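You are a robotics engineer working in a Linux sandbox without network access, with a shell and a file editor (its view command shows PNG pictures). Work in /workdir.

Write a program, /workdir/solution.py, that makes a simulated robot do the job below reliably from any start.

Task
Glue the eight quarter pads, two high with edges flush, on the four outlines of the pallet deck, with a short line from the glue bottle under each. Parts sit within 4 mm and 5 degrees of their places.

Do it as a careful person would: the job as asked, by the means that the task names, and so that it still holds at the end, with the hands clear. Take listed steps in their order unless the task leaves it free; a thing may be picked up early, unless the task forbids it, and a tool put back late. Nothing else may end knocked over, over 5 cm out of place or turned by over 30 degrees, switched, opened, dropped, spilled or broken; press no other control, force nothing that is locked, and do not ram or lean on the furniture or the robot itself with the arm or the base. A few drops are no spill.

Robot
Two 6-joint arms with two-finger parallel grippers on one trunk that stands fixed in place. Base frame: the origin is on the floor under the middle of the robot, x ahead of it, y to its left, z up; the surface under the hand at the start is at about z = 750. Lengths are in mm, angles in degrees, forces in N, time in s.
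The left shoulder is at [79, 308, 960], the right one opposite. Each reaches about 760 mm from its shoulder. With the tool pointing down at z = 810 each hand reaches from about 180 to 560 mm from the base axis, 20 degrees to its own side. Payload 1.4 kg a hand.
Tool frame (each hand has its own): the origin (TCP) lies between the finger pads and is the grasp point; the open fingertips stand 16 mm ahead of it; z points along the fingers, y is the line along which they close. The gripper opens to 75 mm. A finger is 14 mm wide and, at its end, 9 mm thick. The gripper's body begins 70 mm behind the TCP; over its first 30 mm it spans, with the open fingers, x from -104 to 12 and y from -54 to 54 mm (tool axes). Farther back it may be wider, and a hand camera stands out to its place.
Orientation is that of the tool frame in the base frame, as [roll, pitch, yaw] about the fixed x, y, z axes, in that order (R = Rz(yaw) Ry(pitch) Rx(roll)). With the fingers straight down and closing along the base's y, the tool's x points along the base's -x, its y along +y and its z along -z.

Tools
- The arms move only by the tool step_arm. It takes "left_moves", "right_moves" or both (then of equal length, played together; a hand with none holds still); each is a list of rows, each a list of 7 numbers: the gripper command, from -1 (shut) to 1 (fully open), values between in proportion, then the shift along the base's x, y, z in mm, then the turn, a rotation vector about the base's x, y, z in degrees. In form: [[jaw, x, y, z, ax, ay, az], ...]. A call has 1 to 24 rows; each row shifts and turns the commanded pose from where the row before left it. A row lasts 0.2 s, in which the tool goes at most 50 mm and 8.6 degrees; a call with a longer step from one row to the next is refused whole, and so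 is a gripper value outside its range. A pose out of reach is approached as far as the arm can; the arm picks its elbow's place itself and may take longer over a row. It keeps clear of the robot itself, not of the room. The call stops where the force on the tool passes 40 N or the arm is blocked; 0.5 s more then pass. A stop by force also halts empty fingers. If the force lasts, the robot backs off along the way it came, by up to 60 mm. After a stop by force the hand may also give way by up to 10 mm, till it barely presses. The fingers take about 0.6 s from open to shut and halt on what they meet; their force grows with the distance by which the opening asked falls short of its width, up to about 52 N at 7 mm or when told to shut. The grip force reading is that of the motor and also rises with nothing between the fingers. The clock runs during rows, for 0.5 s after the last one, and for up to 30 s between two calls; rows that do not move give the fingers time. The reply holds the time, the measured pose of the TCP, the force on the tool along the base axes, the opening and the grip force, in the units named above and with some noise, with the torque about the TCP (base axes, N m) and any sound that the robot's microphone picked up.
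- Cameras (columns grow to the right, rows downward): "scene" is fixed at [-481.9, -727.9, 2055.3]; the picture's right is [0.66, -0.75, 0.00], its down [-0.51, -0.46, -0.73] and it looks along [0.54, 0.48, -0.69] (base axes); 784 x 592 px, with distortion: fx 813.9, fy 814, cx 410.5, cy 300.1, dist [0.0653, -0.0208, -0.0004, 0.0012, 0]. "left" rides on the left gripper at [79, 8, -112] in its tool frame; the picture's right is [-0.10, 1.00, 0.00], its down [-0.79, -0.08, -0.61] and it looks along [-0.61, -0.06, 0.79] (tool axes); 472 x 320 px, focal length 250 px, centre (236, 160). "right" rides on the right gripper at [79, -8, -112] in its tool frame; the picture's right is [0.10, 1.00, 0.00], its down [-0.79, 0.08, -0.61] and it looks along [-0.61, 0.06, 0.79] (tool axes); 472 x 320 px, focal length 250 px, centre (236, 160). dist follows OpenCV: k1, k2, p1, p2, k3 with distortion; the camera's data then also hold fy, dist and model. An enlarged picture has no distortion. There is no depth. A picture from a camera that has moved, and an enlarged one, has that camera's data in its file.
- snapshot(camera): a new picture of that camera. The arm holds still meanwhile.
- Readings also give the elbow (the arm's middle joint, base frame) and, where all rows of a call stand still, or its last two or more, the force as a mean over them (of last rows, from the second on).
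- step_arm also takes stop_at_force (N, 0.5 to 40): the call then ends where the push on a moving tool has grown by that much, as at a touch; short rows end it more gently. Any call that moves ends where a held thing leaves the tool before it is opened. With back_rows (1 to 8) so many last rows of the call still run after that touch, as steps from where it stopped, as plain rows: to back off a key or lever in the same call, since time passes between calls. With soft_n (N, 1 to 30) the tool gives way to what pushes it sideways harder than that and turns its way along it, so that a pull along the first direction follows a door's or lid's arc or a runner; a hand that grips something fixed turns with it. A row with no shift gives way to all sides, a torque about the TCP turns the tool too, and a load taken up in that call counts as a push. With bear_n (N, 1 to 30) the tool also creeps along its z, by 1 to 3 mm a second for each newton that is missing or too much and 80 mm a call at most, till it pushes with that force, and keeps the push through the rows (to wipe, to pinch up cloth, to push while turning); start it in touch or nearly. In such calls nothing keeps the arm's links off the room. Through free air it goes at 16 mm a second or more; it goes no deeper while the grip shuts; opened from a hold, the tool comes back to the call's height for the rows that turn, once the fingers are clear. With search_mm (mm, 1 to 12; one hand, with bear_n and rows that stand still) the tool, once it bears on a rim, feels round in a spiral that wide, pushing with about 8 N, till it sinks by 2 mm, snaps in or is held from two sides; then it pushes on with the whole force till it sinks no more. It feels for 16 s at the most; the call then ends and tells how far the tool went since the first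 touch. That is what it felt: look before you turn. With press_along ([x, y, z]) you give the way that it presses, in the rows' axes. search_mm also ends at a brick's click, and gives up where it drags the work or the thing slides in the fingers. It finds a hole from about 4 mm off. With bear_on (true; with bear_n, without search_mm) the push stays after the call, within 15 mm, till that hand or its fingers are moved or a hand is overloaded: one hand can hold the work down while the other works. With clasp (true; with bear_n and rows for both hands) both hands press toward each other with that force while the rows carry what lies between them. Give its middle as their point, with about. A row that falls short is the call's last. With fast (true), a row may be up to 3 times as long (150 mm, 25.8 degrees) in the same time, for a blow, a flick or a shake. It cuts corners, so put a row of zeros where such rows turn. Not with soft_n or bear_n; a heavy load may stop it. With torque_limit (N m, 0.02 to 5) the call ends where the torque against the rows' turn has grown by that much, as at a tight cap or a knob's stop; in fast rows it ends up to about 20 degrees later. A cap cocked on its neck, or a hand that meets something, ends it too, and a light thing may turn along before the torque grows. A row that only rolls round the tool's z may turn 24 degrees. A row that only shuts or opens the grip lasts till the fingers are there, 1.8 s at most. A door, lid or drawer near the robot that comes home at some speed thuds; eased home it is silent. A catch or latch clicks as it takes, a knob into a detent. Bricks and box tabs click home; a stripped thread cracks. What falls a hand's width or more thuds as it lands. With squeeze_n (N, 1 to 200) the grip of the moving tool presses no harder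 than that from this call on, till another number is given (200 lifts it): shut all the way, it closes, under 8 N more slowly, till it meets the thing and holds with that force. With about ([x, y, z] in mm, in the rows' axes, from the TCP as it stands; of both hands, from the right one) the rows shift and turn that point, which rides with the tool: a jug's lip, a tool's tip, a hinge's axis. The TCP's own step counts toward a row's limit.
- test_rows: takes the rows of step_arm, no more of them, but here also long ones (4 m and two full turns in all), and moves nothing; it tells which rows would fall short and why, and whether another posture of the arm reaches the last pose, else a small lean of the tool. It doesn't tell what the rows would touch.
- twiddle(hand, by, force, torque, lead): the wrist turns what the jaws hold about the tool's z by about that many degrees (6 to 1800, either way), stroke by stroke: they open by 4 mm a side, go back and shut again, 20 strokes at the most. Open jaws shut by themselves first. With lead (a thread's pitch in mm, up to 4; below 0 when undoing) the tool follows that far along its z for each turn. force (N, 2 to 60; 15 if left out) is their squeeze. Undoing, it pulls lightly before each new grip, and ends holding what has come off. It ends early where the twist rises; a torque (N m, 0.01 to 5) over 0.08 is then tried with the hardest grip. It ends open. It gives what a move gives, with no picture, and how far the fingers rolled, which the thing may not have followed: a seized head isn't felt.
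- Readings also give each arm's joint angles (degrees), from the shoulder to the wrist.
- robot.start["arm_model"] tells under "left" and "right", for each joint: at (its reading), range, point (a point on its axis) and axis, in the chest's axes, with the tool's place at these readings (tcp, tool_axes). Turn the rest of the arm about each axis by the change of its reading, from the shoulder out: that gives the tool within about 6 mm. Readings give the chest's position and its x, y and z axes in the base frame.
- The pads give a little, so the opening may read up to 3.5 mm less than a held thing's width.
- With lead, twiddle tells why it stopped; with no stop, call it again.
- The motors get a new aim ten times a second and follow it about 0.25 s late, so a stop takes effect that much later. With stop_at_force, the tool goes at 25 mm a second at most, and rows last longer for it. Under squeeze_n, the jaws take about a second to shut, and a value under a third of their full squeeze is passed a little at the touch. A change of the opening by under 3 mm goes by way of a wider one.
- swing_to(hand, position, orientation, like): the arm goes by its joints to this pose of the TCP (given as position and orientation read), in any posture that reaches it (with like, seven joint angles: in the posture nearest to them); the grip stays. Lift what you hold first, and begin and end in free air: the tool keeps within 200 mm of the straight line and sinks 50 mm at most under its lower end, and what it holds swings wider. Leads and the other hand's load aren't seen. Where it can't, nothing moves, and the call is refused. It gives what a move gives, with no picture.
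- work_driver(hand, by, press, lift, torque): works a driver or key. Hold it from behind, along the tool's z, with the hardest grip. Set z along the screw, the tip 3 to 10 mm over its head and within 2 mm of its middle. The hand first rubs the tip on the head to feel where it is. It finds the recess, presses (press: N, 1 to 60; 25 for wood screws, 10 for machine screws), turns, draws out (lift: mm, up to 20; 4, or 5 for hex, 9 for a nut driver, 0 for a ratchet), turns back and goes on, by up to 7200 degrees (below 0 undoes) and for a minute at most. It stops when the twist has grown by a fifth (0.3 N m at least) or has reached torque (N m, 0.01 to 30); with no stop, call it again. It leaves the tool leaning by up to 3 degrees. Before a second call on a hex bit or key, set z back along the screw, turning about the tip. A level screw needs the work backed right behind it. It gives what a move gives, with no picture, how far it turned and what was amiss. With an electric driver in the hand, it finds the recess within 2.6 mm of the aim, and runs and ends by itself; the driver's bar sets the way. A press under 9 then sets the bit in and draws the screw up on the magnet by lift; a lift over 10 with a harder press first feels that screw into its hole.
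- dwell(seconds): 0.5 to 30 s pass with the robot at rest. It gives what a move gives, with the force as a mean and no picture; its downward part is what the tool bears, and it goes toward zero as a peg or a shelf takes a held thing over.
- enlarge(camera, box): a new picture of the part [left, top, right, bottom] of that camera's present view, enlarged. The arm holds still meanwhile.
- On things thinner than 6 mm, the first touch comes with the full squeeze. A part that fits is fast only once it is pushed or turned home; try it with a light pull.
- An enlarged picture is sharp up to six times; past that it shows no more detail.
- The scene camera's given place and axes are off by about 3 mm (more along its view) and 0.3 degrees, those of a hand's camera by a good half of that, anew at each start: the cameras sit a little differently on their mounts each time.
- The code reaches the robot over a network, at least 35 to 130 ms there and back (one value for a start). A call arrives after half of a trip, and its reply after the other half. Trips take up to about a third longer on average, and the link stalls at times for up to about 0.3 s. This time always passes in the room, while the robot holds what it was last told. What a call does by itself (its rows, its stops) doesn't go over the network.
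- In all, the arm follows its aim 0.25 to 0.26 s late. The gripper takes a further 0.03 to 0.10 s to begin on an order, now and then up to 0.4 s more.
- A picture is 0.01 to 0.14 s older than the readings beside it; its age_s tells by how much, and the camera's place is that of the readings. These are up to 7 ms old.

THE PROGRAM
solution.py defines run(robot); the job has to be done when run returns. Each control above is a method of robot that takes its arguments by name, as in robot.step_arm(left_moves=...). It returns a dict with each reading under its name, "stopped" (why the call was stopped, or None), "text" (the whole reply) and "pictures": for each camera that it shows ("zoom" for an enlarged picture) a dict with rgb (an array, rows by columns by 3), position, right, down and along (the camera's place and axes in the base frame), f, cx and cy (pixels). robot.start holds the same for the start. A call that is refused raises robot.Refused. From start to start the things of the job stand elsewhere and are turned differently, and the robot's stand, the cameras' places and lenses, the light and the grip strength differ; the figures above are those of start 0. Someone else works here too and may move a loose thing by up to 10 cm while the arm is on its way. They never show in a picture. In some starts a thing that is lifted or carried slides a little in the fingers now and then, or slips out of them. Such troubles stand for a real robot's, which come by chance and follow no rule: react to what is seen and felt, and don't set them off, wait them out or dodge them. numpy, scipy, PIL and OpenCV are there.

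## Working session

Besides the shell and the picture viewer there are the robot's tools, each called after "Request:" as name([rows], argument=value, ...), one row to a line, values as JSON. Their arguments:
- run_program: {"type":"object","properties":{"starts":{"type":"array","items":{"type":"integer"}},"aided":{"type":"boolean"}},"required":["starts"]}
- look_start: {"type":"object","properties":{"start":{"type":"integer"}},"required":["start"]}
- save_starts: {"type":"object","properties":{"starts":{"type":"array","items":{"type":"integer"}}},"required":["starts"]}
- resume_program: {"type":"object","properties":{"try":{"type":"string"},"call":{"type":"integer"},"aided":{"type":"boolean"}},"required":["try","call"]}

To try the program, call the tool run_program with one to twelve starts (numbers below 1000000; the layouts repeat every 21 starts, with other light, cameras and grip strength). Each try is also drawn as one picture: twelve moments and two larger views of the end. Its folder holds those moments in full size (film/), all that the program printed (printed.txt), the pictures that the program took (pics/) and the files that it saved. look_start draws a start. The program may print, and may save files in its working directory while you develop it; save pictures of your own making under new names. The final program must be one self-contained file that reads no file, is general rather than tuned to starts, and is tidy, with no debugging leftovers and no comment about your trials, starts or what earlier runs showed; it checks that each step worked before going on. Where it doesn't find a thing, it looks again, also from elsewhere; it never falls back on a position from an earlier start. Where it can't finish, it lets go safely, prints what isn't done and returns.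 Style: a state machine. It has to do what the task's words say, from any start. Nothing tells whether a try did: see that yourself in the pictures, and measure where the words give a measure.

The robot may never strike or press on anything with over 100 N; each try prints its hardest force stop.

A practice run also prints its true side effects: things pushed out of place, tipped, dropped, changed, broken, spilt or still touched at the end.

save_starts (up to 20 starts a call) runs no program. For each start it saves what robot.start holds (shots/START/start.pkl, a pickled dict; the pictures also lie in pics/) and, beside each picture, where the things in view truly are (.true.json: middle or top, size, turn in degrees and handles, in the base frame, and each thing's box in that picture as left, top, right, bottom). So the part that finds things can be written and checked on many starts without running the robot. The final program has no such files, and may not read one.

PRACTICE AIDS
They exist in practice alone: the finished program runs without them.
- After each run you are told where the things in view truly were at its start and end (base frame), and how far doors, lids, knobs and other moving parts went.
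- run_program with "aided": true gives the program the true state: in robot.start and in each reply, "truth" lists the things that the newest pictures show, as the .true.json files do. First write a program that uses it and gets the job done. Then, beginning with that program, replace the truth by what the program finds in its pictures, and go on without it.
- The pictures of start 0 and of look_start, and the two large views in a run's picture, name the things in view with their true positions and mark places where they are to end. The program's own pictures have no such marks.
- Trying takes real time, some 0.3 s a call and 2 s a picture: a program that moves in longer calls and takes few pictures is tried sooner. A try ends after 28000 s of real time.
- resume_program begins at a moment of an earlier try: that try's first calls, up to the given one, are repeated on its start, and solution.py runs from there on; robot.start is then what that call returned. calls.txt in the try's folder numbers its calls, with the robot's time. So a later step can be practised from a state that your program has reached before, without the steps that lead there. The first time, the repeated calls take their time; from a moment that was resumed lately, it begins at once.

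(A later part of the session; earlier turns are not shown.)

```bash
cd /workdir; ls; wc -l src/*; cat src/10_base.py src/20_vision.py
```

```text
dev
pics
runs
shots
solution.py
src
start0
tmp
  248 src/10_base.py
  393 src/20_vision.py
  309 src/30_arm.py
  463 src/40_plan.py
  464 src/50_job.py
 1877 total
"""Glue eight quarter pads, two high and flush, on the four outlines of the pallet deck.

The job is a state machine (class Job, at the end). Lengths are in mm and angles in degrees.
Poses are 4 x 4 matrices in the base frame; most helpers also take stacks of them.
"""
import re
from collections import namedtuple
from dataclasses import dataclass
from itertools import product

import cv2
import numpy as np
from numpy.linalg import inv, norm
from scipy.optimize import least_squares, linear_sum_assignment
from scipy.spatial.transform import Rotation

# ------------------------------------------------------------------------------------ the things

TABLE = 750.0
PAD = np.array([50.0, 26.5, 15.0])          # half sizes; a pad's frame lies in its middle
LINER = 1.2                                 # the thickness of its top and bottom sheets
DECK = np.array([150.0, 100.0, 7.5])        # half sizes; the deck's frame lies on its top
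DECK_TOP = 773.0
OUTLINES = [(x, y) for y in (61.5, -61.5) for x in (-88.0, 88.0)]
OUTLINE = (51.5, 28.0)                      # half sizes, to the middle of the printed line
BOTTLE_RADIUS = 21.0                        # the bottle's frame lies at its tip, which points down
BOTTLE_LENGTH = 142.0
LABEL = (78.0, 128.0)                       # the black band, measured from the tip
HOLDER_FLOOR, HOLDER_RIM = 768.0, 821.0
BENCH = ((-425.0, 470.0), (-150.0, 380.0))  # the free work top round the deck, in the deck's frame


class Trouble(Exception):
    """A step didn't work as it should."""


# -------------------------------------------------------------------------------------- geometry

X, Y, Z = 0, 1, 2


def shift(x=0.0, y=0.0, z=0.0):
    offset = np.stack(np.broadcast_arrays(x, y, z), -1)
    pose = np.tile(np.eye(4), offset.shape[:-1] + (1, 1))
    pose[..., :3, 3] = offset
    return pose


def turn(axis, degrees):
    angle = np.radians(degrees)
    pose = np.tile(np.eye(4), np.shape(angle) + (1, 1))
    i, j = (axis + 1) % 3, (axis + 2) % 3
    pose[..., i, i] = pose[..., j, j] = np.cos(angle)
    pose[..., j, i], pose[..., i, j] = np.sin(angle), -np.sin(angle)
    return pose


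def twist(step):
    """The pose for a shift and a rotation vector (six numbers)."""
    step = np.asarray(step, float)
    pose = shift(*step[..., :3].T)
    pose[..., :3, :3] = Rotation.from_rotvec(step[..., 3:], degrees=True).as_matrix()
    return pose


def untwist(pose):
    rotation = Rotation.from_matrix(pose[..., :3, :3]).as_rotvec(degrees=True)
    return np.concatenate([pose[..., :3, 3], rotation], -1)


def step_between(a, b):
    """The shift and the turn, along the base axes, that lead from one pose to another."""
    step = untwist(b @ inv(a))
    step[..., :3] = b[..., :3, 3] - a[..., :3, 3]
    return step


def apply(pose, points):
    return np.asarray(points) @ np.swapaxes(pose[..., :3, :3], -1, -2) + pose[..., None, :3, 3]


def flat(x, y, z, yaw=0.0):
    return shift(x, y, z) @ turn(Z, yaw)


def heading(vector):
    return np.degrees(np.arctan2(vector[..., 1], vector[..., 0]))


def levelled(pose, z):
    return flat(pose[0, 3], pose[1, 3], z, heading(pose[:3, 0]))


def apart(a, b):
    """The distance between two poses as seen from above."""
    return norm(a[..., :2, 3] - b[..., :2, 3], axis=-1)


def likeness(poses, others):
    """For each pose: 1 for each of the others that it equals, and less for one that it is near to."""
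    return sum(np.exp(-norm((poses - other)[..., :3, :] * [90, 90, 90, 1], axis=(-2, -1)) / 35) for other in others)


def raised(pose, by):
    return shift(z=by) @ pose


def combinations(*values):
    return np.array(list(product(*values)), float).T


def pointing(tilt):
    """Fingers down and leaning towards +x by tilt, with the camera on the -x side."""
    return turn(Y, 180.0 - np.asarray(tilt))


# An upright solid in its own frame: a box of half sizes `half`, its sides rounded out by `radius`.
Solid = namedtuple("Solid", "pose half radius", defaults=(0.0,))


def block(frame, xs, ys, zs):
    low, high = np.array([xs, ys, zs], float).T
    return Solid(frame @ shift(*(low + high) / 2), (high - low) / 2)


def column(place, radius, bottom, top):
    middle = shift(place[0, 3], place[1, 3], (bottom + top) / 2)
    return Solid(middle, np.array([0.0, 0.0, (top - bottom) / 2]), radius)


def distance(points, solids):
    """The signed distance from each point to the nearest of the solids."""
    def outside(a, b):
        return np.hypot(np.maximum(a, 0), np.maximum(b, 0)) + np.minimum(np.maximum(a, b), 0)

    nearest = np.full(points.shape[:-1], np.inf)
    for pose, half, radius in solids:
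        d = np.abs((points - pose[:3, 3]) @ pose[:3, :3]) - half
        nearest = np.minimum(nearest, outside(outside(d[..., 0], d[..., 1]) - radius, d[..., 2]))
    return nearest


def rim(half, spacing, gap=0.0):
    """Points along the sides of a rectangle at z = 0, and their outward normals."""
    points, normals = [], []
    for axis, sign in product((X, Y), (-1, 1)):
        length = half[1 - axis] - gap
        for along in np.linspace(-length, length, int(2 * length / spacing) + 1):
            normals.append(sign * np.eye(3)[axis])
            points.append(normals[-1] * half[axis] + np.eye(3)[1 - axis] * along)
    return np.array(points), np.array(normals)


# ------------------------------------------------------------------------------------ kinematics

UPPER_ARM, FOREARM, FOREARM_BEND = 264.0, np.hypot(245, 60), np.degrees(np.arctan2(60, 245))
WRIST_TO_TCP = shift(44.0, 0.0, 166.3)
LONGEST_SPAN = 513.5        # from shoulder to forearm's end; the elbow is never quite straight
JOINT_RANGE = np.array([[-148, -88, FOREARM_BEND + 12, -86, 3, -117], [173, 118, 173, 86, 177, 117]])
JOINT_STIFFNESS = np.array([80, 80, 80, 10, 10, 10.0])      # N m per radian
JOINT_FRICTION = np.array([0.24, 0.72, 0.52, 0.46, 0.28, 0.38])   # as a lag in degrees
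FINGERTIP = 16.0
SHELF = block(np.eye(4), (-78, 161), (-431, 431), (802, 864))    # the robot's own shoulder plate


def finger(sign, opening):
    """The corners of one finger's cross-sections, in the tool frame."""
    sections = ((FINGERTIP, -7, 7, 9), (0, -12, 7, 9), (-22, -32, 9, 13), (-46, -56, 11, 20), (-70, -80, 12, 27))
    return np.array([(x, sign * (opening / 2 + y), z)
                     for z, back, front, thick in sections for x in (back, front) for y in (0, thick)])


class Chain:
    """The kinematics of one arm (side 1: left, -1: right), whose stand may be a little off."""

    def __init__(self, side, stand_error=np.zeros(6)):
        self.side = side
        self.stand = shift(60.0, 300.0 * side, 960.0) @ twist(stand_error)

    def links(self, q):
        """The frames of shoulder, elbow, forearm's end, wrist and tool."""
        q = np.moveaxis(np.asarray(q), -1, 0)
        shoulder = self.stand @ turn(Z, -self.side * q[0]) @ shift(20.0)
        elbow = shoulder @ turn(Y, q[1]) @ shift(z=UPPER_ARM)
        forearm = elbow @ turn(Y, q[2] - 90) @ shift(245.0, 0.0, 60.0)
        wrist = forearm @ turn(Y, q[3] - 90) @ shift(z=-74.0)
        hand = wrist @ turn(X, self.side * (q[4] - 90)) @ turn(Z, self.side * q[5]) @ turn(Y, 180.0)
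        return shoulder, elbow, forearm, wrist, hand @ WRIST_TO_TCP

    def forward(self, q):
        return self.links(q)[-1]

    def inverse(self, pose):
        """The joint angles for a tool pose; out of reach, the arm is stretched towards it."""
        def corner(a, b, opposite):
            return np.degrees(np.arccos(np.clip((a * a + b * b - opposite ** 2) / (2 * a * b), -1, 1)))

        hand = inv(self.stand) @ pose @ inv(WRIST_TO_TCP)
        wrist = hand[..., :3, 3]
        swing = heading(wrist)
        r = turn(Z, -swing) @ hand @ turn(Y, 180.0)
        pitch = np.arctan2(r[..., 0, 2], r[..., 2, 2])
        lean = -np.degrees(np.arcsin(np.clip(r[..., 1, 2], -1, 1)))
        spin = np.degrees(np.arctan2(r[..., 1, 0], r[..., 1, 1]))
        out = norm(wrist[..., :2], axis=-1) - 20 + 74 * np.sin(pitch)
        up = wrist[..., 2] + 74 * np.cos(pitch)
        span = np.minimum(np.hypot(out, up), LONGEST_SPAN)
        shoulder = np.degrees(np.arctan2(out, up)) - corner(UPPER_ARM, span, FOREARM)
        elbow = 180 - corner(UPPER_ARM, FOREARM, span) + FOREARM_BEND
        nod = np.degrees(pitch) - shoulder - elbow + 180
        return np.stack([-self.side * swing, shoulder, elbow, nod, 90 + self.side * lean, self.side * spin], -1)

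    def weight_moments(self, q):
        """How hard the arm's own weight bears on each joint, in rough units."""
        frames = self.links(q)
        r = [(frame[..., :3, 3] * frames[0][..., :3, 0]).sum(-1) / 100 for frame in frames]
        masses = [((r[0] + r[1]) / 2, 1.4), ((r[1] + r[2]) / 2, 1.0), (r[3], 0.8), ((r[3] + r[4]) / 2, 0.7)]
        moments = [sum((at - r[j]) * mass for at, mass in masses[j:]) for j in range(3)]
        sideways = 0.6 * self.side * (frames[4][..., :3, 2] * frames[0][..., :3, 1]).sum(-1)
        return np.stack([0 * sideways, *moments, sideways, 0 * sideways], -1)

    def give(self, q, force, point):
        """How far the joints give way when the hand exerts a force at a point of the tool frame."""
        places = apply(self.forward(q[:, None] + np.vstack([np.zeros(6), 0.01 * np.eye(6)])), [point])[:, :, 0]
        levers = (places[:, 1:] - places[:, :1]) / np.radians(0.01) / 1000
        return np.degrees(levers @ np.asarray(force, float) / JOINT_STIFFNESS)

    def guard_gap(self, q, opening):
        """How far the fingers are from where the robot, which goes by its motors, shuns its own shelf."""
        sections = np.reshape([finger(sign, opening) for sign in (-1, 1)], (2, 5, 4, 3))
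        points = np.linspace(sections[:, :-1], sections[:, 1:], 3).reshape(-1, 3)
        points[:, X] *= np.where(points[:, X] < 0, 1.2, 0.6)
        return distance(apply(self.forward(q), points), [SHELF]).min(-1) - 7.5

    def clearance(self, q, opening, solids, load=None):
        """The gap between the solids and balls that cover the arm, its hand and what that holds."""
        shoulder, elbow, forearm, wrist, tool = self.links(q)
        hand = [(*point, 1.5) for sign in (-1, 1) for point in finger(sign, opening)]
        hand += [(x, y, -87, 21) for x in (-88, -60, -32, -4) for y in (-45, -15, 15, 45)]
        hand += [(-44, 0, -128, 42), (-44, 0, -166, 42), (40, 0, -115, 16), (84, 0, -119, 29)]
        hand = np.array(hand, float) if load is None else np.vstack([hand, load])
        centres = np.concatenate([apply(tool, hand[:, :3]), apply(wrist, [(55, 0, 0)]), apply(elbow, [(0, 0, 0)]),
                                  apply(forearm, [(0, 0, 0), (-70, 0, 0), (-140, 0, 0)])], -2)
        upper_arm = np.linspace(raised(shoulder, -90.0)[..., :3, 3], elbow[..., :3, 3], 8, axis=-2)
        camera = apply(tool, [(84, 0, -119)])
        camera_gap = np.minimum(norm(upper_arm - camera, axis=-1).min(-1) - 104, camera[..., 0, Z] - 26 - TABLE)
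        return np.minimum((distance(centres, solids) - np.r_[hand[:, 3], 44, 50, 45, 40, 40]).min(-1), camera_gap)


# ---------------------------------------------------------------------------------------- vision

# Points on the edges of a model, with the way along each edge, the way out, and what it looks like.
Edges = namedtuple("Edges", "points along outward respond")
Fit = namedtuple("Fit", "pose shown found information")


def camera_pose(picture):
    pose = shift(*picture["position"])
    pose[:3, :3] = np.array([picture["right"], picture["down"], picture["along"]]).T
    return pose


def shape_of(solid):
    """Points all over the box round a solid."""
    return apply(solid.pose, combinations(*[np.linspace(-1, 1, 7)] * 3).T * (solid.half + [solid.radius, solid.radius, 0]))


class View:
    """A picture, the pose of its camera, and the part of it that the robot's own hand leaves free."""

    def __init__(self, picture, camera, body, fingers):
        self.rgb = np.asarray(picture["rgb"], np.float32)
        self.camera, self.eye = camera, camera[:3, 3]
        self.focal = np.array([picture["f"], picture.get("fy", picture["f"])])
        self.centre = np.array([picture["cx"], picture["cy"]]) - 0.5
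        self.dist = picture.get("dist", np.zeros(5))
        self.frame = np.zeros(self.rgb.shape[:2], np.uint8)
        self.frame[3:-3, 3:-3] = 1
        self.beyond_body = self.without(body, self.frame)
        self.free = self.without(fingers, self.beyond_body)

    def pixels(self, points):
        local = (points - self.eye) @ self.camera[:3, :3]
        ray = np.clip(local[..., :2] / np.maximum(local[..., 2:], 1.0), -3, 3)
        u, v = ray[..., 0], ray[..., 1]
        k1, k2, p1, p2, k3 = self.dist
        r = np.minimum(u * u + v * v, 0.6)
        gain = 1 + r * (k1 + r * (k2 + r * k3))
        bent = np.stack([u * gain + 2 * p1 * u * v + p2 * (r + 2 * u * u),
                         v * gain + 2 * p2 * u * v + p1 * (r + 2 * v * v)], -1)
        return bent * self.focal + self.centre

    def without(self, shapes, mask=None, margin=2):
        """The free part of the picture, less these convex shapes (each a set of points) and a margin."""
        mask = (self.free if mask is None else mask).copy()
        for shape in shapes:
            ahead = shape[(shape - self.eye) @ self.camera[:3, 2] > 0]
            if len(ahead):
                outline = cv2.convexHull(np.round(self.pixels(ahead)).astype(np.int32))
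                cv2.fillConvexPoly(mask, outline, 0)
                cv2.polylines(mask, [outline], True, 0, 2 * margin + 1)
        return mask

    def sample(self, image, pixels):
        grid = pixels.reshape(-1, pixels.shape[-2], 2).astype(np.float32)
        return cv2.remap(image, grid, None, cv2.INTER_LINEAR).reshape(pixels.shape[:-1] + image.shape[2:])

    def shows(self, points, mask=None):
        return self.sample(self.free if mask is None else mask, self.pixels(points)) > 0

    def cardboard(self):
        """From -1 to 1 for each pixel: how much it looks like a lit cardboard top."""
        rgb = cv2.GaussianBlur(self.rgb, (0, 0), 0.8)
        amount = orange(rgb)
        tinted = amount > 0.35 * rgb[..., 0] + 5
        bright = np.percentile(amount[tinted], 92) if tinted.any() else 255.0
        return (np.clip((amount / bright - 0.35) * 5, 0, 1) * tinted * 2 - 1).astype(np.float32)


def orange(rgb):
    return rgb[..., 0] - rgb[..., 2]


# Each of the next five rates every place along colour profiles that cross an edge outwards
# (two samples a pixel); zero means "not here".

def printed_line(profiles):
    level = np.log(profiles[..., 0] + 5)
    dip = np.minimum(level[:, :-12], level[:, 12:]) - level[:, 6:-6]
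    tinted = orange(profiles) > 0.3 * profiles[..., 0] + 5
    return dip * (dip > 0.03) * tinted[:, :-12] * tinted[:, 12:]


def cardboard_edge(profiles):
< truncated lines 350-384 >
...m(1, keepdims=True))
    steps = np.arange(-reach - 3, reach + 3.1, 0.5)
    grid = at[:, None] + steps[:, None] * across[:, None]
    profiles = sum(view.sample(view.rgb, grid + k * along[:, None]) for k in (-1.5, 0, 1.5)) / 3
    response = edges.respond(cv2.GaussianBlur(profiles, (7, 1), 1.2))
    steps = steps[6:-6]
    peak = (response * np.exp(-0.5 * (steps / reach) ** 2)).argmax(1)
    near = response * (np.abs(np.arange(len(steps)) - peak[:, None]) <= 4)
    weight = np.maximum(near - 0.5 * near.max(1, keepdims=True), 0)
    found = (weight.sum(1) > 0) & (peak > 0) & (peak < len(steps) - 1)
    offset = (weight * steps).sum(1) / (weight.sum(1) + 1e-9)
    moved = view.pixels(apply(pose @ twist(np.eye(6) * 0.01), edges.points))
    slope = ((moved - at) * across).sum(-1).T / 0.01
    return offset[found], slope[found]


def track(view, pose, model, spread, reaches=(8, 5, 3, 2.5)):
    """Fit a model to the picture. `model(pose)` lists its edges in view; `spread` is the doubt
    about the given pose, for the shift along and the turn about its own axes."""
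    prior = np.diag(1 / (np.asarray(spread, float) + 1e-4) ** 2)
    state = np.zeros(6)
    for reach in reaches:
        now = pose @ twist(state)
        groups = [edges for edges in model(now) if len(edges.points)]
        if not groups:
            return Fit(pose, 0, 0, prior)
        offset, slope = (np.concatenate(part) for part in zip(*[measure(view, now, e, reach) for e in groups]))
        step, scale = np.zeros(6), float(reach)
        for _ in range(6):
            weight = 1 / (1 + ((offset - slope @ step) / scale) ** 2) ** 2
            information = slope.T @ (slope * weight[:, None]) + prior
            step = np.linalg.solve(information, slope.T @ (offset * weight) - prior @ state)
            scale = max(0.7 * scale, reach / 3)
        state += step
    found = int((np.abs(offset - slope @ step) < 1.0).sum())
    return Fit(pose @ twist(state), sum(len(edges.points) for edges in groups), found, information)


def flat_edges(view, pose, points, normals, respond, mask):
    keep = view.shows(apply(pose, points), mask)
    return Edges(points[keep], np.cross([0, 0, 1.0], normals[keep]), normals[keep], respond)


def outline_edges(view, frame, place, mask=None):
    """The printed outline round `place`, which is given in `frame`."""
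    points, normals = rim(OUTLINE, 4.0, 3.0)
    return flat_edges(view, frame, apply(place, points), normals, printed_line, mask)


def foot_edges(view, frame, place, mask):
    """The outer edge of an outline, which is all that shows of it round a laid pad."""
    points, normals = rim(np.add(OUTLINE, 1.3), 4.0, 3.0)
    return flat_edges(view, frame, apply(place, points), -normals, cardboard_edge, mask)


def top_edges(view, frame, pad=np.eye(4), mask=None):
    """The edges of the top of a pad, whose pose is given in `frame`."""
    points, normals = rim(PAD, 4.0, 3.0)
    return flat_edges(view, frame, apply(pad @ shift(z=PAD[Z]), points), normals @ pad[:3, :3].T, cardboard_edge, mask)


def by_contrast(view, frame, edges):
    """Split the edges of a top into strong ones, over a side face in view, and those that may be faint."""
    points, along, outward, _ = edges
    towards = apply(inv(frame), [view.eye]) - points
    strong = (towards * outward).sum(1) > 0.12 * norm(towards, axis=1)
    return [Edges(points[strong] - [0, 0, LINER / 2], along[strong], outward[strong], cardboard_edge),
            Edges(points[~strong], along[~strong], outward[~strong], faint_edge)]


def rectangles(view, evidence, plane, area, half, cell, least):
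    """Rectangles in an area of a level plane that the evidence (an image, -1 to 1) fills, best first."""
    xs, ys = (np.arange(low - 60, high + 60, cell) for low, high in area)
    points = apply(plane, np.stack(np.broadcast_arrays(xs, ys[:, None], 0.0), -1))
    steep = view.eye[Z] - plane[Z, 3] > 0.25 * norm(points - view.eye, axis=-1)
    plan = (view.sample(evidence, view.pixels(points)) * steep).astype(np.float32)
    size = int(norm(half[:2]) / cell) + 5
    u, v = np.meshgrid(*[np.arange(-size, size + 1) * cell] * 2)
    angles = np.arange(0, 180, 10.0)
    scores = []
    for angle in np.radians(angles):
        beyond = np.maximum(np.abs(u * np.cos(angle) + v * np.sin(angle)) - half[X],
                            np.abs(v * np.cos(angle) - u * np.sin(angle)) - half[Y])
        inside, round_it = beyond < 0, (beyond > 0.5 * cell) & (beyond < 3 * cell)
        pattern = inside / inside.sum() - 0.6 * round_it / round_it.sum()
        scores.append(cv2.filter2D(plan, -1, pattern.astype(np.float32), borderType=cv2.BORDER_CONSTANT))
    best, which = np.max(scores, 0), np.argmax(scores, 0)
    found = []
    while best.max() > least and len(found) < 14:
        row, col = np.unravel_index(best.argmax(), best.shape)
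        found.append(plane @ flat(xs[col], ys[row], 0.0, angles[which[row, col]]))
        best[np.hypot(xs - xs[col], ys[:, None] - ys[row]) < 1.7 * half[Y]] = -1
    return found


def fit_deck(view, guess):
    """The bare deck near a rough guess, by its four outlines; None if they aren't there."""
    def model(pose):
        return [outline_edges(view, pose, shift(x, y)) for x, y in OUTLINES]

    starts = [guess @ shift(x, y) for x, y in ((0, 0), (12, 0), (-12, 0), (0, 12), (0, -12))]
    fits = [track(view, start, model, (30, 30, 20, 4, 4, 6), (12, 12, 8, 5, 3, 2.5)) for start in starts]
    fit = max(fits, key=lambda fit: fit.found)
    return fit if fit.found > max(110, 0.5 * fit.shown) else None


def deck_candidates(view):
    """Large cardboard rectangles within the robot's reach, with their y axes away from it."""
    found = rectangles(view, view.cardboard() * view.free, shift(z=DECK_TOP), ((0, 750), (-750, 750)), DECK + 8, 7.0, 0.3)
    found = [pose for pose in found if norm(pose[:2, 3]) < 720][:3]
    return [pose if pose[:2, 1] @ pose[:2, 3] > 0 else pose @ turn(Z, 180.0) for pose in found]


def fit_pad(view, guess, spread=(15, 15, 2, 0.3, 0.3, 15), reaches=(8, 5, 3, 2.5), mask=None, least=42):
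    """A loose pad near a guess; None unless most of its top's edges are found."""
    fit = track(view, guess, lambda pose: [top_edges(view, pose, mask=mask)], spread, reaches)
    if fit.found < max(least, 0.7 * fit.shown):
        return None
    points, normals = rim(PAD, 10.0, 6.0)
    towards = apply(inv(fit.pose), [view.eye]) - points
    facing = (towards * normals).sum(1) > 0.2 * norm(towards, axis=1)
    top = view.sample(view.rgb, view.pixels(apply(fit.pose, points - 8 * normals + [0, 0, PAD[Z]])))[:, 0]
    sides = view.sample(view.rgb, view.pixels(apply(fit.pose, points)))[facing, 0]
    return fit if len(sides) == 0 or np.median(sides) < 0.75 * np.median(top) else None


def search(view, guess, edges, spread, rate):
    """Find a model far from a guess, by trying many poses and closing in on the best of them.
    `rate(inside, outside)` tells how much two colours look like the two sides of its edges."""
    random, spread = np.random.default_rng(0), np.asarray(spread, float)
    image = cv2.GaussianBlur(view.rgb, (0, 0), 0.7)
    best = np.zeros((1, 6))
    for scatter, gap in ((1.0, 6.0), (0.35, 4.5), (0.2, 3.0), (0.12, 2.0), (0.07, 1.5), (0.04, 1.5)):
        states = best[random.integers(len(best), size=1500)] + scatter * spread * random.normal(size=(1500, 6))
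        states[:len(best)] = best
        poses = guess @ twist(states)
        at = view.pixels(apply(poses, edges.points))
        along = view.pixels(apply(poses, edges.points + edges.along)) - at
        across = along[..., ::-1] * [gap, -gap] / (norm(along, axis=-1, keepdims=True) + 1e-9)
        across *= np.sign(((view.pixels(apply(guess, edges.points + edges.outward)) - view.pixels(apply(guess, edges.points)))
                           * across[0]).sum(-1, keepdims=True))
        scores = rate(view.sample(image, at - across), view.sample(image, at + across)).mean(1)
        order = np.argsort(0.004 * ((states / (spread + 1e-6)) ** 2).sum(1) - scores)[:40]
        best = states[order]
    return guess @ twist(best[0]), scores[order[0]]


def cardboard_rim(inside, outside):
    tinted = np.clip((orange(inside) / (inside[..., 0] + 8) - 0.25) / 0.15, 0, 1)
    return tinted * np.tanh(norm(np.log((outside + 8) / (inside + 8)), axis=-1) / 0.5)


def held_edges(view, pose):
    """The edges of a held pad: those of its top and, where its near end shows, of both liners there."""
    points, along, outward, _ = top_edges(view, pose, mask=view.beyond_body)
    if apply(inv(pose), [view.eye])[0, X] < -PAD[X]:
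        points[outward[:, X] < 0, Z] -= LINER
    if apply(inv(pose), [view.eye])[0, X] < -PAD[X] - 10:
        low = np.linspace(-PAD, PAD * [-1, 1, -1], 22)[1:-1]
        low = low[view.shows(apply(pose, low), view.frame)]
        points, along, outward = map(np.vstack, ((points, low), (along, 0 * low + [0, 1, 0]), (outward, 0 * low + [0, 0, -1])))
    return Edges(points, along, outward, cardboard_end)


def fit_held_pad(view, guess):
    """The pad between the fingers, where it should be or else slid some way."""
    pose, score = search(view, guess, held_edges(view, guess), (3.0, 1.0, 6.0, 0.4, 6.0, 0.5), cardboard_rim)
    fit = track(view, pose, lambda pose: [held_edges(view, pose)], (1.5, 0.5, 1.5, 0.3, 1.0, 0.3), (3, 2.5, 2))
    return fit if score > 0.4 and fit.found >= 0.4 * fit.shown else None


def pad_has_slid(view, pose, tolerance):
    """Whether the near end of a pad's top is farther than so many pixels from where it was."""
    points, along, outward, respond = held_edges(view, pose)
    near = outward[:, X] < 0
    if near.sum() < 6 or apply(inv(pose), [view.eye])[0, X] > -PAD[X] - 10:
        return False
    offsets, _ = measure(view, pose, Edges(points[near], along[near], outward[near], respond), tolerance + 2)
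    return (np.abs(offsets) < tolerance).sum() < 0.5 * near.sum()


def pad_lies_at(view, pose, mask):
    """Whether the edges of a pad's top show at this pose, where its dark sides set them off."""
    edges = by_contrast(view, pose, top_edges(view, pose, mask=mask))[0]
    return len(edges.points) >= 6 and (np.abs(measure(view, pose, edges, 7)[0]) < 4).sum() >= 0.5 * len(edges.points)


def glue_on(view, surface):
    """For each millimetre along a pad's place, how many across it are white."""
    x, y = np.meshgrid(np.arange(-45.0, 46), np.arange(-22.0, 23))
    colour = view.sample(view.rgb, view.pixels(apply(surface, np.stack([x, y, 0 * x + 1], -1))))
    blue = colour[..., 2] / (colour[..., 0] + 1)
    return ((blue > np.median(blue) + 0.2) & (colour[..., 2] > 1.25 * np.median(colour[..., 2]))).sum(0)


def bottle_edges(view, pose, pivot=0.0):
    """The two ends of the bottle's black band and the bottle's sides, in a frame `pivot` above its tip."""
    eye = apply(inv(pose), [view.eye])[0]
    edge_on = np.degrees(np.arccos(BOTTLE_RADIUS / max(norm(eye[:2]), BOTTLE_RADIUS)))
    ends = combinations(np.linspace(-0.75, 0.75, 13) * edge_on, LABEL)
    sides = combinations((-edge_on, edge_on), np.r_[56:76:3, 82:126:5])
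    groups = []
    for (angle, z), respond in ((ends, label_edge), (sides, faint_edge)):
        frames = flat(0.0, 0.0, z - pivot, heading(eye) + angle) @ shift(BOTTLE_RADIUS)
        frames = frames[view.shows(apply(pose, frames[:, :3, 3]))]
        radial, around, up, points = np.moveaxis(frames[:, :3], -1, 0)
        away = up * np.sign(points[:, Z:] + pivot - np.mean(LABEL))
        groups.append(Edges(points, around, away, respond) if respond is label_edge else Edges(points, up, radial, respond))
    return groups


def shade(view, bottles, heights):
    """For each of these poses of the bottle, how light its near side is at those heights."""
    facing = bottles @ turn(Z, heading(apply(inv(bottles), [view.eye])[:, 0]))
    z, angle = combinations(heights, np.radians([-50, -17, 17, 50]))
    points = apply(facing, np.c_[BOTTLE_RADIUS * np.cos(angle), BOTTLE_RADIUS * np.sin(angle), z])
    return np.percentile(view.sample(view.rgb, view.pixels(points)).mean(-1), 40, axis=1)


def fit_bottle(view, guess, spread=(15, 15, 1.5, 0.3, 0.3, 0), reaches=(8, 5, 3, 2.5), share=0.7):
    fit = track(view, guess, lambda pose: bottle_edges(view, pose), spread, reaches)
    return fit if fit.found >= max(20, share * fit.shown) else None


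def fit_held_bottle(view, guess):
    """The bottle between the fingers, where it should be or else slid and turned some way."""
    pivot = LABEL[1] - 20
    hinge = inv(guess)[:3, :3] @ view.tool[:3, Y]
    fits = []
    for pitch in (0, -10, 10):
        poses = guess @ shift(z=pivot) @ twist([0, 0, 0, *pitch * hinge]) @ shift(z=np.arange(-44.0, 12) - pivot)
        body = np.min([shade(view, poses, [LABEL[0] - below]) for below in (2, 6, 10)], 0)
        start = poses[np.argmax(body / (shade(view, poses, [LABEL[0] + 2, LABEL[0] + 5]) + 15))]
        fits.append(track(view, start @ shift(z=pivot), lambda pose: bottle_edges(view, pose, pivot),
                          (4, 2, 4, 1.5, 5, 0), (12, 8, 5, 3, 2.5)))
        if fits[0].found >= max(30, 0.85 * fits[0].shown):
            break
    fit = max(fits, key=lambda fit: fit.found - 0.5 * fit.shown)
    return fit._replace(pose=fit.pose @ shift(z=-pivot)) if fit.found >= max(20, 0.55 * fit.shown) else None


def find_bottle(view, deck):
    """The bottle, upright in its holder, anywhere on the bench; None if the picture doesn't show it."""
    x, y = combinations(*[np.arange(*span, 4.0) for span in BENCH])
    tips = apply(deck, np.c_[x, y, 0 * x + HOLDER_FLOOR - DECK_TOP])
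    caps = (tips + [0, 0, BOTTLE_LENGTH]).reshape(len(np.unique(x)), -1, 3)
    colour = view.sample(view.rgb, view.pixels(caps)).reshape(-1, 3)
    tips = tips[view.shows(caps).ravel() & (colour.min(1) > 0.7 * colour.max(1)) & (colour.min(1) > 110)]
    if not len(tips):
        return None
    poses = shift(*tips.T)
    band = np.maximum(shade(view, poses, [LABEL[0] + 5, LABEL[0] + 9]), shade(view, poses, [LABEL[1] - 5, LABEL[1] - 9]))
    score = np.minimum(shade(view, poses, [LABEL[0] - 6]), shade(view, poses, [LABEL[1] + 6])) / (band + 15)
    for _ in range(3):
        best = poses[score.argmax()]
        fit = fit_bottle(view, best) if score.max() > 1.3 else None
        if fit and fit.shown > 45:
            return fit
        score[apart(poses, best) < 25] = 0
    return None


def find_pads(view, deck, hidden=()):
    """The pads that lie flat on the bench, as far as the picture shows them beside the hidden shapes."""
    mask = view.without(hidden)
    evidence = view.cardboard() * view.without([shape_of(Solid(deck, DECK + [10, 12, -7]))], mask)
    found = []
    for top in rectangles(view, evidence, levelled(deck, TABLE + 2 * PAD[Z]), BENCH, PAD, 4.0, 0.65):
        fit = fit_pad(view, raised(top, -PAD[Z]), mask=mask)
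        if fit and all(apart(fit.pose, other) > 45 for other in found):
            found.append(fit.pose)
    return found
```

```bash
cd /workdir; sed -n 98,140p src/20_vision.py; cat src/30_arm.py
```

```text
    drop = amount[:, 4:-8] - amount[:, 8:-4]
    return drop * (drop > 0.12 * amount[:, 4:-8] + 2.5)


def faint_edge(profiles):
    level = np.log(profiles + 8)
    step = norm(level[:, 8:-4] - level[:, 4:-8], axis=-1)
    return np.sqrt(step) * (step > 0.05)


def label_edge(profiles):
    level = profiles.mean(-1)
    rise = level[:, 9:-3] - level[:, 3:-9]
    return rise * (rise > 0.2 * level[:, 3:-9] + 4) / (level[:, :-12] + 30)


def measure(view, pose, edges, reach):
    """For the edges found within `reach` pixels: how far off they lie, and how a twist moves them."""
    at = view.pixels(apply(pose, edges.points))
    along = view.pixels(apply(pose, edges.points + 0.1 * edges.along)) - at
    along /= norm(along, axis=1, keepdims=True) + 1e-9
    across = along[:, ::-1] * [1, -1]
    out = view.pixels(apply(pose, edges.points + 0.1 * edges.outward)) - at
    across *= np.sign((across * out).sum(1, keepdims=True))
    steps = np.arange(-reach - 3, reach + 3.1, 0.5)
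    grid = at[:, None] + steps[:, None] * across[:, None]
    profiles = sum(view.sample(view.rgb, grid + k * along[:, None]) for k in (-1.5, 0, 1.5)) / 3
    response = edges.respond(cv2.GaussianBlur(profiles, (7, 1), 1.2))
    steps = steps[6:-6]
    peak = (response * np.exp(-0.5 * (steps / reach) ** 2)).argmax(1)
    near = response * (np.abs(np.arange(len(steps)) - peak[:, None]) <= 4)
    weight = np.maximum(near - 0.5 * near.max(1, keepdims=True), 0)
    found = (weight.sum(1) > 0) & (peak > 0) & (peak < len(steps) - 1)
    offset = (weight * steps).sum(1) / (weight.sum(1) + 1e-9)
    moved = view.pixels(apply(pose @ twist(np.eye(6) * 0.01), edges.points))
    slope = ((moved - at) * across).sum(-1).T / 0.01
    return offset[found], slope[found]


def track(view, pose, model, spread, reaches=(8, 5, 3, 2.5)):
    """Fit a model to the picture. `model(pose)` lists its edges in view; `spread` is the doubt
    about the given pose, for the shift along and the turn about its own axes."""
    prior = np.diag(1 / (np.asarray(spread, float) + 1e-4) ** 2)

# ------------------------------------------------------------------------------------------ arms

OPEN = 75.0
SHOULDER = np.eye(6)[1]
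Load = namedtuple("Load", "balls weight middle")     # in the frame of the thing that is held
LOADS = {"pad": Load(np.array([(x, y, 0, 15) for x in (-38, -13, 13, 38) for y in (-14, 14)]), 0.2, (0, 0, 0)),
         "bottle": Load(np.array([(0, 0, 9, 9), (0, 0, 24, 16), *[(0, 0, z, 23) for z in range(45, 126, 20)]]), 1.7, (0, 0, 80))}
Sighting = namedtuple("Sighting", "arm reading rising deck doubt")   # the deck in the camera's frame


class Arm:
    """One arm. The poses given to it and by it are true ones, as far as it is calibrated."""

    # Its errors: the joints' zeros, their sag and their play, the camera's mount, the arm's stand.
    USUAL = np.r_[[0] * 6, 0, 0.04, 0, 0.1, 0.2, 0, 0.12, [0.05] * 5, [0] * 12]
    DOUBT = np.r_[1.0, 1.0, 1.0, 2.5, 1.5, 2.5, 0.01, 0.04, 0.04, 0.3, 0.3, 0.01, [0.05] * 6,
                  [2.0] * 3, [0.2] * 3, 4.0, 4.0, 2.0, 0.6, 0.6, 0.01]

    def __init__(self, robot, hand):
        self.robot, self.hand = robot, hand
        self.side = 1 if hand == "left" else -1
        self.motors = self.chain = Chain(self.side)
        self.errors = self.USUAL.copy()
        self.reply = robot.start
        self.aim = self.read_pose()
        self.mount = inv(self.aim) @ camera_pose(robot.start["pictures"][hand])
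        self.lead = np.zeros(6)              # what the joints' aims need beyond their friction
        self.rising = np.zeros(6, int)       # the way each joint went last
        self.slack = np.zeros(6)             # how much of its friction each joint's aim has taken up
        self.jaw = OPEN
        self.holding = None                  # "pad" or "bottle"
        self.in_hand = None                  # its pose in the tool frame
        self.taken_from = None               # its pose before it was lifted
        self.mishaps = []                    # the poses at which something went wrong
        self.rest = self.motors.stand @ turn(Z, 60.0 * self.side) @ shift(250.0, 0.0, 60.0) @ pointing(20.0)

    # -- readings

    def read_pose(self):
        pose = shift(*self.reply[f"{self.hand}_position"])
        pose[:3, :3] = Rotation.from_euler("xyz", self.reply[f"{self.hand}_orientation"], degrees=True).as_matrix()
        return pose

    def deviation(self, reading, rising, errors):
        """What to add to the motors' readings to get the true joint angles."""
        return errors[:6] + errors[6:12] * self.motors.weight_moments(reading) - errors[12:18] * (2 * rising - 1)

    def tool_and_camera(self, reading, rising, errors):
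        tool = Chain(self.side, errors[24:]).forward(reading + self.deviation(reading, rising, errors))
        return tool, tool @ self.mount @ twist(errors[18:24])

    @property
    def q(self):
        reading = self.motors.inverse(self.read_pose())
        return reading + self.deviation(reading, self.rising, self.errors)

    @property
    def pose(self):
        return self.chain.forward(self.q)

    @property
    def limits(self):
        return JOINT_RANGE + self.errors[:6]

    @property
    def opening(self):
        return self.reply[f"{self.hand}_gripper_width"]

    def look(self):
        picture = self.robot.snapshot(camera=self.hand)["pictures"][self.hand]
        reading = self.motors.inverse(self.read_pose())
        tool, camera = self.tool_and_camera(reading, self.rising, self.errors)
        body = shape_of(block(np.eye(4), (-104, 12), (-54, 54), (-100, -70)))
        fingers = [apply(tool, finger(sign, self.opening)) for sign in (-1, 1)]
        view = View(picture, camera, [apply(tool, body), shape_of(SHELF)], fingers)
        view.reading, view.tool = reading, tool
        return view

    def effort(self, poses, opening, solids):
        """A cost for each pose that grows near the joints' limits and the solids; inf where it can't be."""
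        q = self.chain.inverse(poses)
        margin = np.minimum(q - self.limits[0], self.limits[1] - q).min(-1)
        cost = np.full(margin.shape, np.inf)
        within = margin > 3
        if within.any():
            q = q[within]
            room = self.chain.clearance(q, opening, solids)
            near = (poses[within][:, X, 3] < 320) & (room > 0)
            room[near] = np.minimum(room[near], self.motors.guard_gap(q[near] - self.errors[:6], min(opening, 56)))
            strain = 30 * np.exp(-margin[within] / 7) + 40 * np.exp((JOINT_RANGE[0, 2] - q[:, 2]) / 12)
            cost[within] = np.where(room > 0, 25 * np.exp(-np.abs(room) / 5) + strain, np.inf)
        return cost + 30 * likeness(poses, self.mishaps)

    # -- motion

    def send(self, steps, **options):
        """Play the steps; long ones are split into rows."""
        rows = []
        for step in steps:
            parts = int(max(norm(step[:3]) / 49, norm(step[3:]) / 8.4)) + 1
            rows += [[2 * self.jaw / OPEN - 1, *(step / parts).tolist()]] * parts
        while rows:
            try:
                self.reply = self.robot.step_arm(**{f"{self.hand}_moves": rows[:24]}, **options)
            except self.robot.Refused as refusal:
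                raise Trouble(f"a move was refused: {refusal}") from None
            if self.reply["stopped"]:
                self.aim = self.read_pose()
                raise Trouble(f"the {self.hand} arm was stopped: {self.reply['stopped']}")
            short = re.search(r"out of reach.*?row (\d+).*?short by ([\d.]+) mm and ([\d.]+)", self.reply["text"])
            played = int(short[1]) if short else 24      # a row that falls short is a call's last
            for row in rows[:played]:
                self.move_aim(row[1:])
            if short:
                self.take_back(float(short[2]), float(short[3]))
            rows = rows[played:]

    def move_aim(self, step):
        turned = twist([0, 0, 0, *step[3:]]) @ self.aim
        turned[:3, 3] = self.aim[:3, 3] + step[:3]
        self.aim = turned

    def take_back(self, millimetres, degrees):
        """Where a row falls short by so much, the robot puts its aim back to what it can reach."""
        reached = self.motors.forward(self.motors.inverse(self.read_pose()) + self.slack + self.lead)
        step = step_between(self.aim, reached).reshape(2, 3)
        self.move_aim((step * np.minimum(1, np.c_[[millimetres, degrees]] / (norm(step, axis=1, keepdims=True) + 1e-9))).ravel())
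        if millimetres > 12 or degrees > 8:
            raise Trouble(f"a pose is out of the {self.hand} arm's reach")

    def aim_at(self, angles):
        """Take the motors' aims through these joint angles, and give the arm time to get there."""
        poses = np.concatenate([self.aim[None], self.motors.forward(np.clip(angles, *JOINT_RANGE))])
        self.send(np.vstack([step_between(poses[:-1], poses[1:]), np.zeros((1, 6))]))

    def paced(self, path, speed):
        """Joint angles along a path, one set for each row: `speed` mm a row, eased at both ends."""
        poses = self.chain.forward(path)
        steps = step_between(poses[:-1], poses[1:])
        turns = np.maximum(norm(steps[:, 3:], axis=1), np.abs(np.diff(path, axis=0)).max(1))
        cost = np.maximum(norm(steps[:, :3], axis=1) / speed, turns / min(7.5, speed / 4))
        gone = np.r_[0, np.cumsum(cost + 1e-9)]
        rows = np.arange(int(gone[-1]) + (3 if gone[-1] > 1 else 2))
        shares = np.cumsum(np.minimum(1, np.minimum((rows + 1) / 1.8, (len(rows) - rows) / 2.8)))
        return np.stack([np.interp(shares / shares[-1] * gone[-1], gone, joint) for joint in path.T], -1)

    def follow(self, path, speed, push=None, at=(0, 0, 0)):
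        """Go along a path of joint angles, with the aims led ahead by what friction and load take.
        `push` is the force to exert at the point `at` of the tool frame, where the move touches."""
        rows, last = self.paced(path, speed), self.q
        rising = []
        for q in rows:
            moves = np.abs(q - last) > 0.03
            self.rising = np.where(moves, q > last, self.rising)
            last = np.where(moves, q, last)
            rising.append(self.rising)
        rising = np.array(rising)
        aims = rows - self.deviation(rows - self.errors[:6], rising, self.errors) + (2 * rising - 1) * JOINT_FRICTION
        if self.holding:
            load = LOADS[self.holding]
            aims += self.chain.give(rows, (0, 0, load.weight), apply(self.in_hand, [load.middle])[0])
        if push is not None:
            aims += self.chain.give(rows, push, at)
        self.slack = (2 * self.rising - 1) * JOINT_FRICTION
        self.aim_at(aims + self.lead)
        if push is None:
            self.lead = np.clip(self.lead + 0.7 * np.clip(rows[-1] - self.q, -0.8, 0.8), -1.6, 1.6)

    def line(self, *goals, speed=20.0, **contact):
        """Move the tool straight to one pose after the other."""
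        shares = np.linspace(0, 1, 16)[:, None]
        poses = [a @ twist(shares * untwist(inv(a) @ b)) for a, b in zip((self.pose, *goals), goals)]
        self.follow(np.clip(self.chain.inverse(np.concatenate(poses)), *self.limits), speed, **contact)

    def settle(self, goal, within):
        """Make up for what the last move fell short of its goal."""
        for _ in range(3):
            if norm(step_between(self.pose, goal)[:3]) > within:
                self.line(goal, speed=8.0)

    def dip(self, height):
        """The turn of the shoulder that lowers the tool by so much."""
        return np.degrees(height / (apart(self.pose, self.chain.stand) - 20))

    def above(self, goal, height):
        """The pose from which the shoulder alone lowers the tool to the goal."""
        return self.chain.forward(self.chain.inverse(goal) - self.dip(height) * SHOULDER)

    def nudge(self, turns, share, steps=1):
        """Turn joints a little, taking up that share of their friction. A joint that is to stand
        still has its aim put in the middle of its friction, so that it doesn't creep."""
        slack = np.where(turns * self.slack > 0, self.slack, share * np.sign(turns) * JOINT_FRICTION)
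        start = self.motors.inverse(self.aim) + slack - self.slack
        self.rising, self.slack = np.where(turns, turns > 0, self.rising), slack
        self.aim_at(start + np.linspace(1 / steps, 1, steps)[:, None] * turns)

    def trims(self, goal):
        """The turns of the shoulder and of the wrist that lead to a goal close by, and the wrist's share of the way."""
        joints, needs = np.eye(6)[[1, 3, 4, 5]], [X, Y, Z, 5]
        effects = step_between(self.pose[None], self.chain.forward(self.q + 0.01 * joints))[:, needs] / 0.01
        turns = np.linalg.solve(effects.T, step_between(self.pose, goal)[needs])
        return turns[0], turns[1:] @ joints[1:], norm(turns[1:] @ effects[1:])

    def line_up(self, goal, height, within):
        """Stop so high above a goal close by, where the shoulder alone would lower the tool to it."""
        for attempt in range(8):
            drop, wrist, miss = self.trims(goal)
            drop -= self.dip(height)
            drop *= abs(drop) > self.dip(0.4 * height)
            if miss < within + 0.08 * attempt and not drop and not self.slack[[0, 2]].any():
                break
            wrist *= np.abs(wrist) > [0, 0, 0, 0.08, 0.12, 0.45]
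            self.nudge(0.75 * wrist + 0.8 * drop * SHOULDER, 0.7)

    def touch_down(self, goal):
        """Lower the tool by the shoulder alone, till it is at the goal or gets no lower."""
        for _ in range(4):
            drop = self.trims(goal)[0]
            self.nudge((max(drop, 0.0) + self.dip(1.5)) * SHOULDER, 1.0, 2)
            if not self.dip(0.7) < self.trims(goal)[0] < drop - self.dip(0.4) and self.trims(goal)[0] < self.dip(2.5):
                break

    def press(self, force):
        """Bear straight down on what the tool touches."""
        self.aim_at(self.motors.inverse(self.aim) + self.chain.give(self.q[None], (0, 0, -force), (0, 0, 0)))

    def travel(self, goal, solids, speed=45.0):
        """Go to a pose by the lowest way that clears the solids."""
        start, end = self.q, np.clip(self.chain.inverse(goal), *self.limits)
        u = np.linspace(0, 1, 61)
        across = self.chain.forward(start + np.clip((u[:, None] - 0.12) / 0.76, 0, 1) * (end - start))
        arch = np.clip(np.minimum(u, 1 - u) / 0.22, 0, 1)
        least_lack, way, balls = np.inf, None, None
        if self.holding:
            balls = LOADS[self.holding].balls
            balls = np.c_[apply(self.in_hand, balls[:, :3]), balls[:, 3]]
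        for height in (0, 25, 50, 80, 120, 170, 230):
            path = np.clip(self.chain.inverse(raised(across, height * arch)), *self.limits)
            room = self.chain.clearance(path, max(self.jaw, self.opening), solids, balls)
            lack = (np.minimum(14, np.minimum(room[0] + 80 * u, room[-1] + 80 * (1 - u)) - 1) - room).max()
            if lack < least_lack - 1:
                least_lack, way = lack, path
            if lack <= 0:
                break
        if least_lack > 12:
            raise Trouble(f"no free way for the {self.hand} arm")
        self.follow(way, speed)
        if np.abs(self.q - way[-1]).max() > 2.5:
            self.line(goal)

    def grip(self, opening, squeeze=25.0):
        self.jaw = opening
        self.send(np.zeros((2, 6)), squeeze_n=squeeze)

    def take_hold(self, thing, pose, slack=2.5):
        """Shut the fingers on a pad or the bottle, which is at that pose."""
        width, squeeze = (2 * PAD[Y], 30.0) if thing == "pad" else (2 * BOTTLE_RADIUS, 200.0)
        self.grip(0.0, squeeze)
        if not width - 5 < self.opening < width + slack:
            raise Trouble(f"the fingers shut to {self.opening:.0f} mm, not on the {thing}")
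        self.holding, self.in_hand, self.taken_from = thing, inv(self.pose) @ pose, pose

    def look_at_hold(self):
        view = self.look()
        if self.opening < 35:
            raise Trouble(f"the {self.holding} has left the fingers")
        return view

    def tool_for(self, pose):
        """The tool's pose that puts the held thing at that pose."""
        return pose @ inv(self.in_hand)

    def let_go(self, opening):
        self.holding = self.in_hand = None
        self.grip(opening)
        if self.opening < opening - 6:
            raise Trouble("the fingers don't open")

    def wait(self, seconds):
        self.reply = self.robot.dwell(seconds=float(np.clip(seconds, 0.5, 30)))


def calibrate(arms, sightings, deck):
    """Fit the arms' errors and the deck's pose to sightings of the deck; returns that pose."""
    arms = [arm for arm in arms if any(sighting.arm is arm for sighting in sightings)]
    floor = np.diag([0.5, 0.5, 0.4, 0.08, 0.08, 0.08]) ** 2

    def unpack(x):
        return deck @ flat(x[0], x[1], 0.0, x[2]), x[3:].reshape(len(arms), -1)

    def residuals(x):
        pose, scores = unpack(x)
        parts = [x[3:]]
        for arm, score in zip(arms, scores):
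            readings, rising, seen, doubt = map(np.array, zip(*[s[1:] for s in sightings if s.arm is arm]))
            _, cameras = arm.tool_and_camera(readings, rising, Arm.USUAL + score * Arm.DOUBT)
            error = untwist(inv(cameras @ seen) @ pose)
            error = np.linalg.solve(np.linalg.cholesky(doubt + floor), error[..., None]).ravel()
            parts.append(error / (1 + (error / 6) ** 2) ** 0.25)
        return np.concatenate(parts)

    start = np.r_[0, 0, 0, np.ravel([(arm.errors - Arm.USUAL) / Arm.DOUBT for arm in arms])]
    deck, scores = unpack(least_squares(residuals, start, ftol=1e-4).x)
    for arm, score in zip(arms, scores):
        arm.errors = Arm.USUAL + score * Arm.DOUBT
        arm.chain = Chain(arm.side, arm.errors[24:])
    return deck
```

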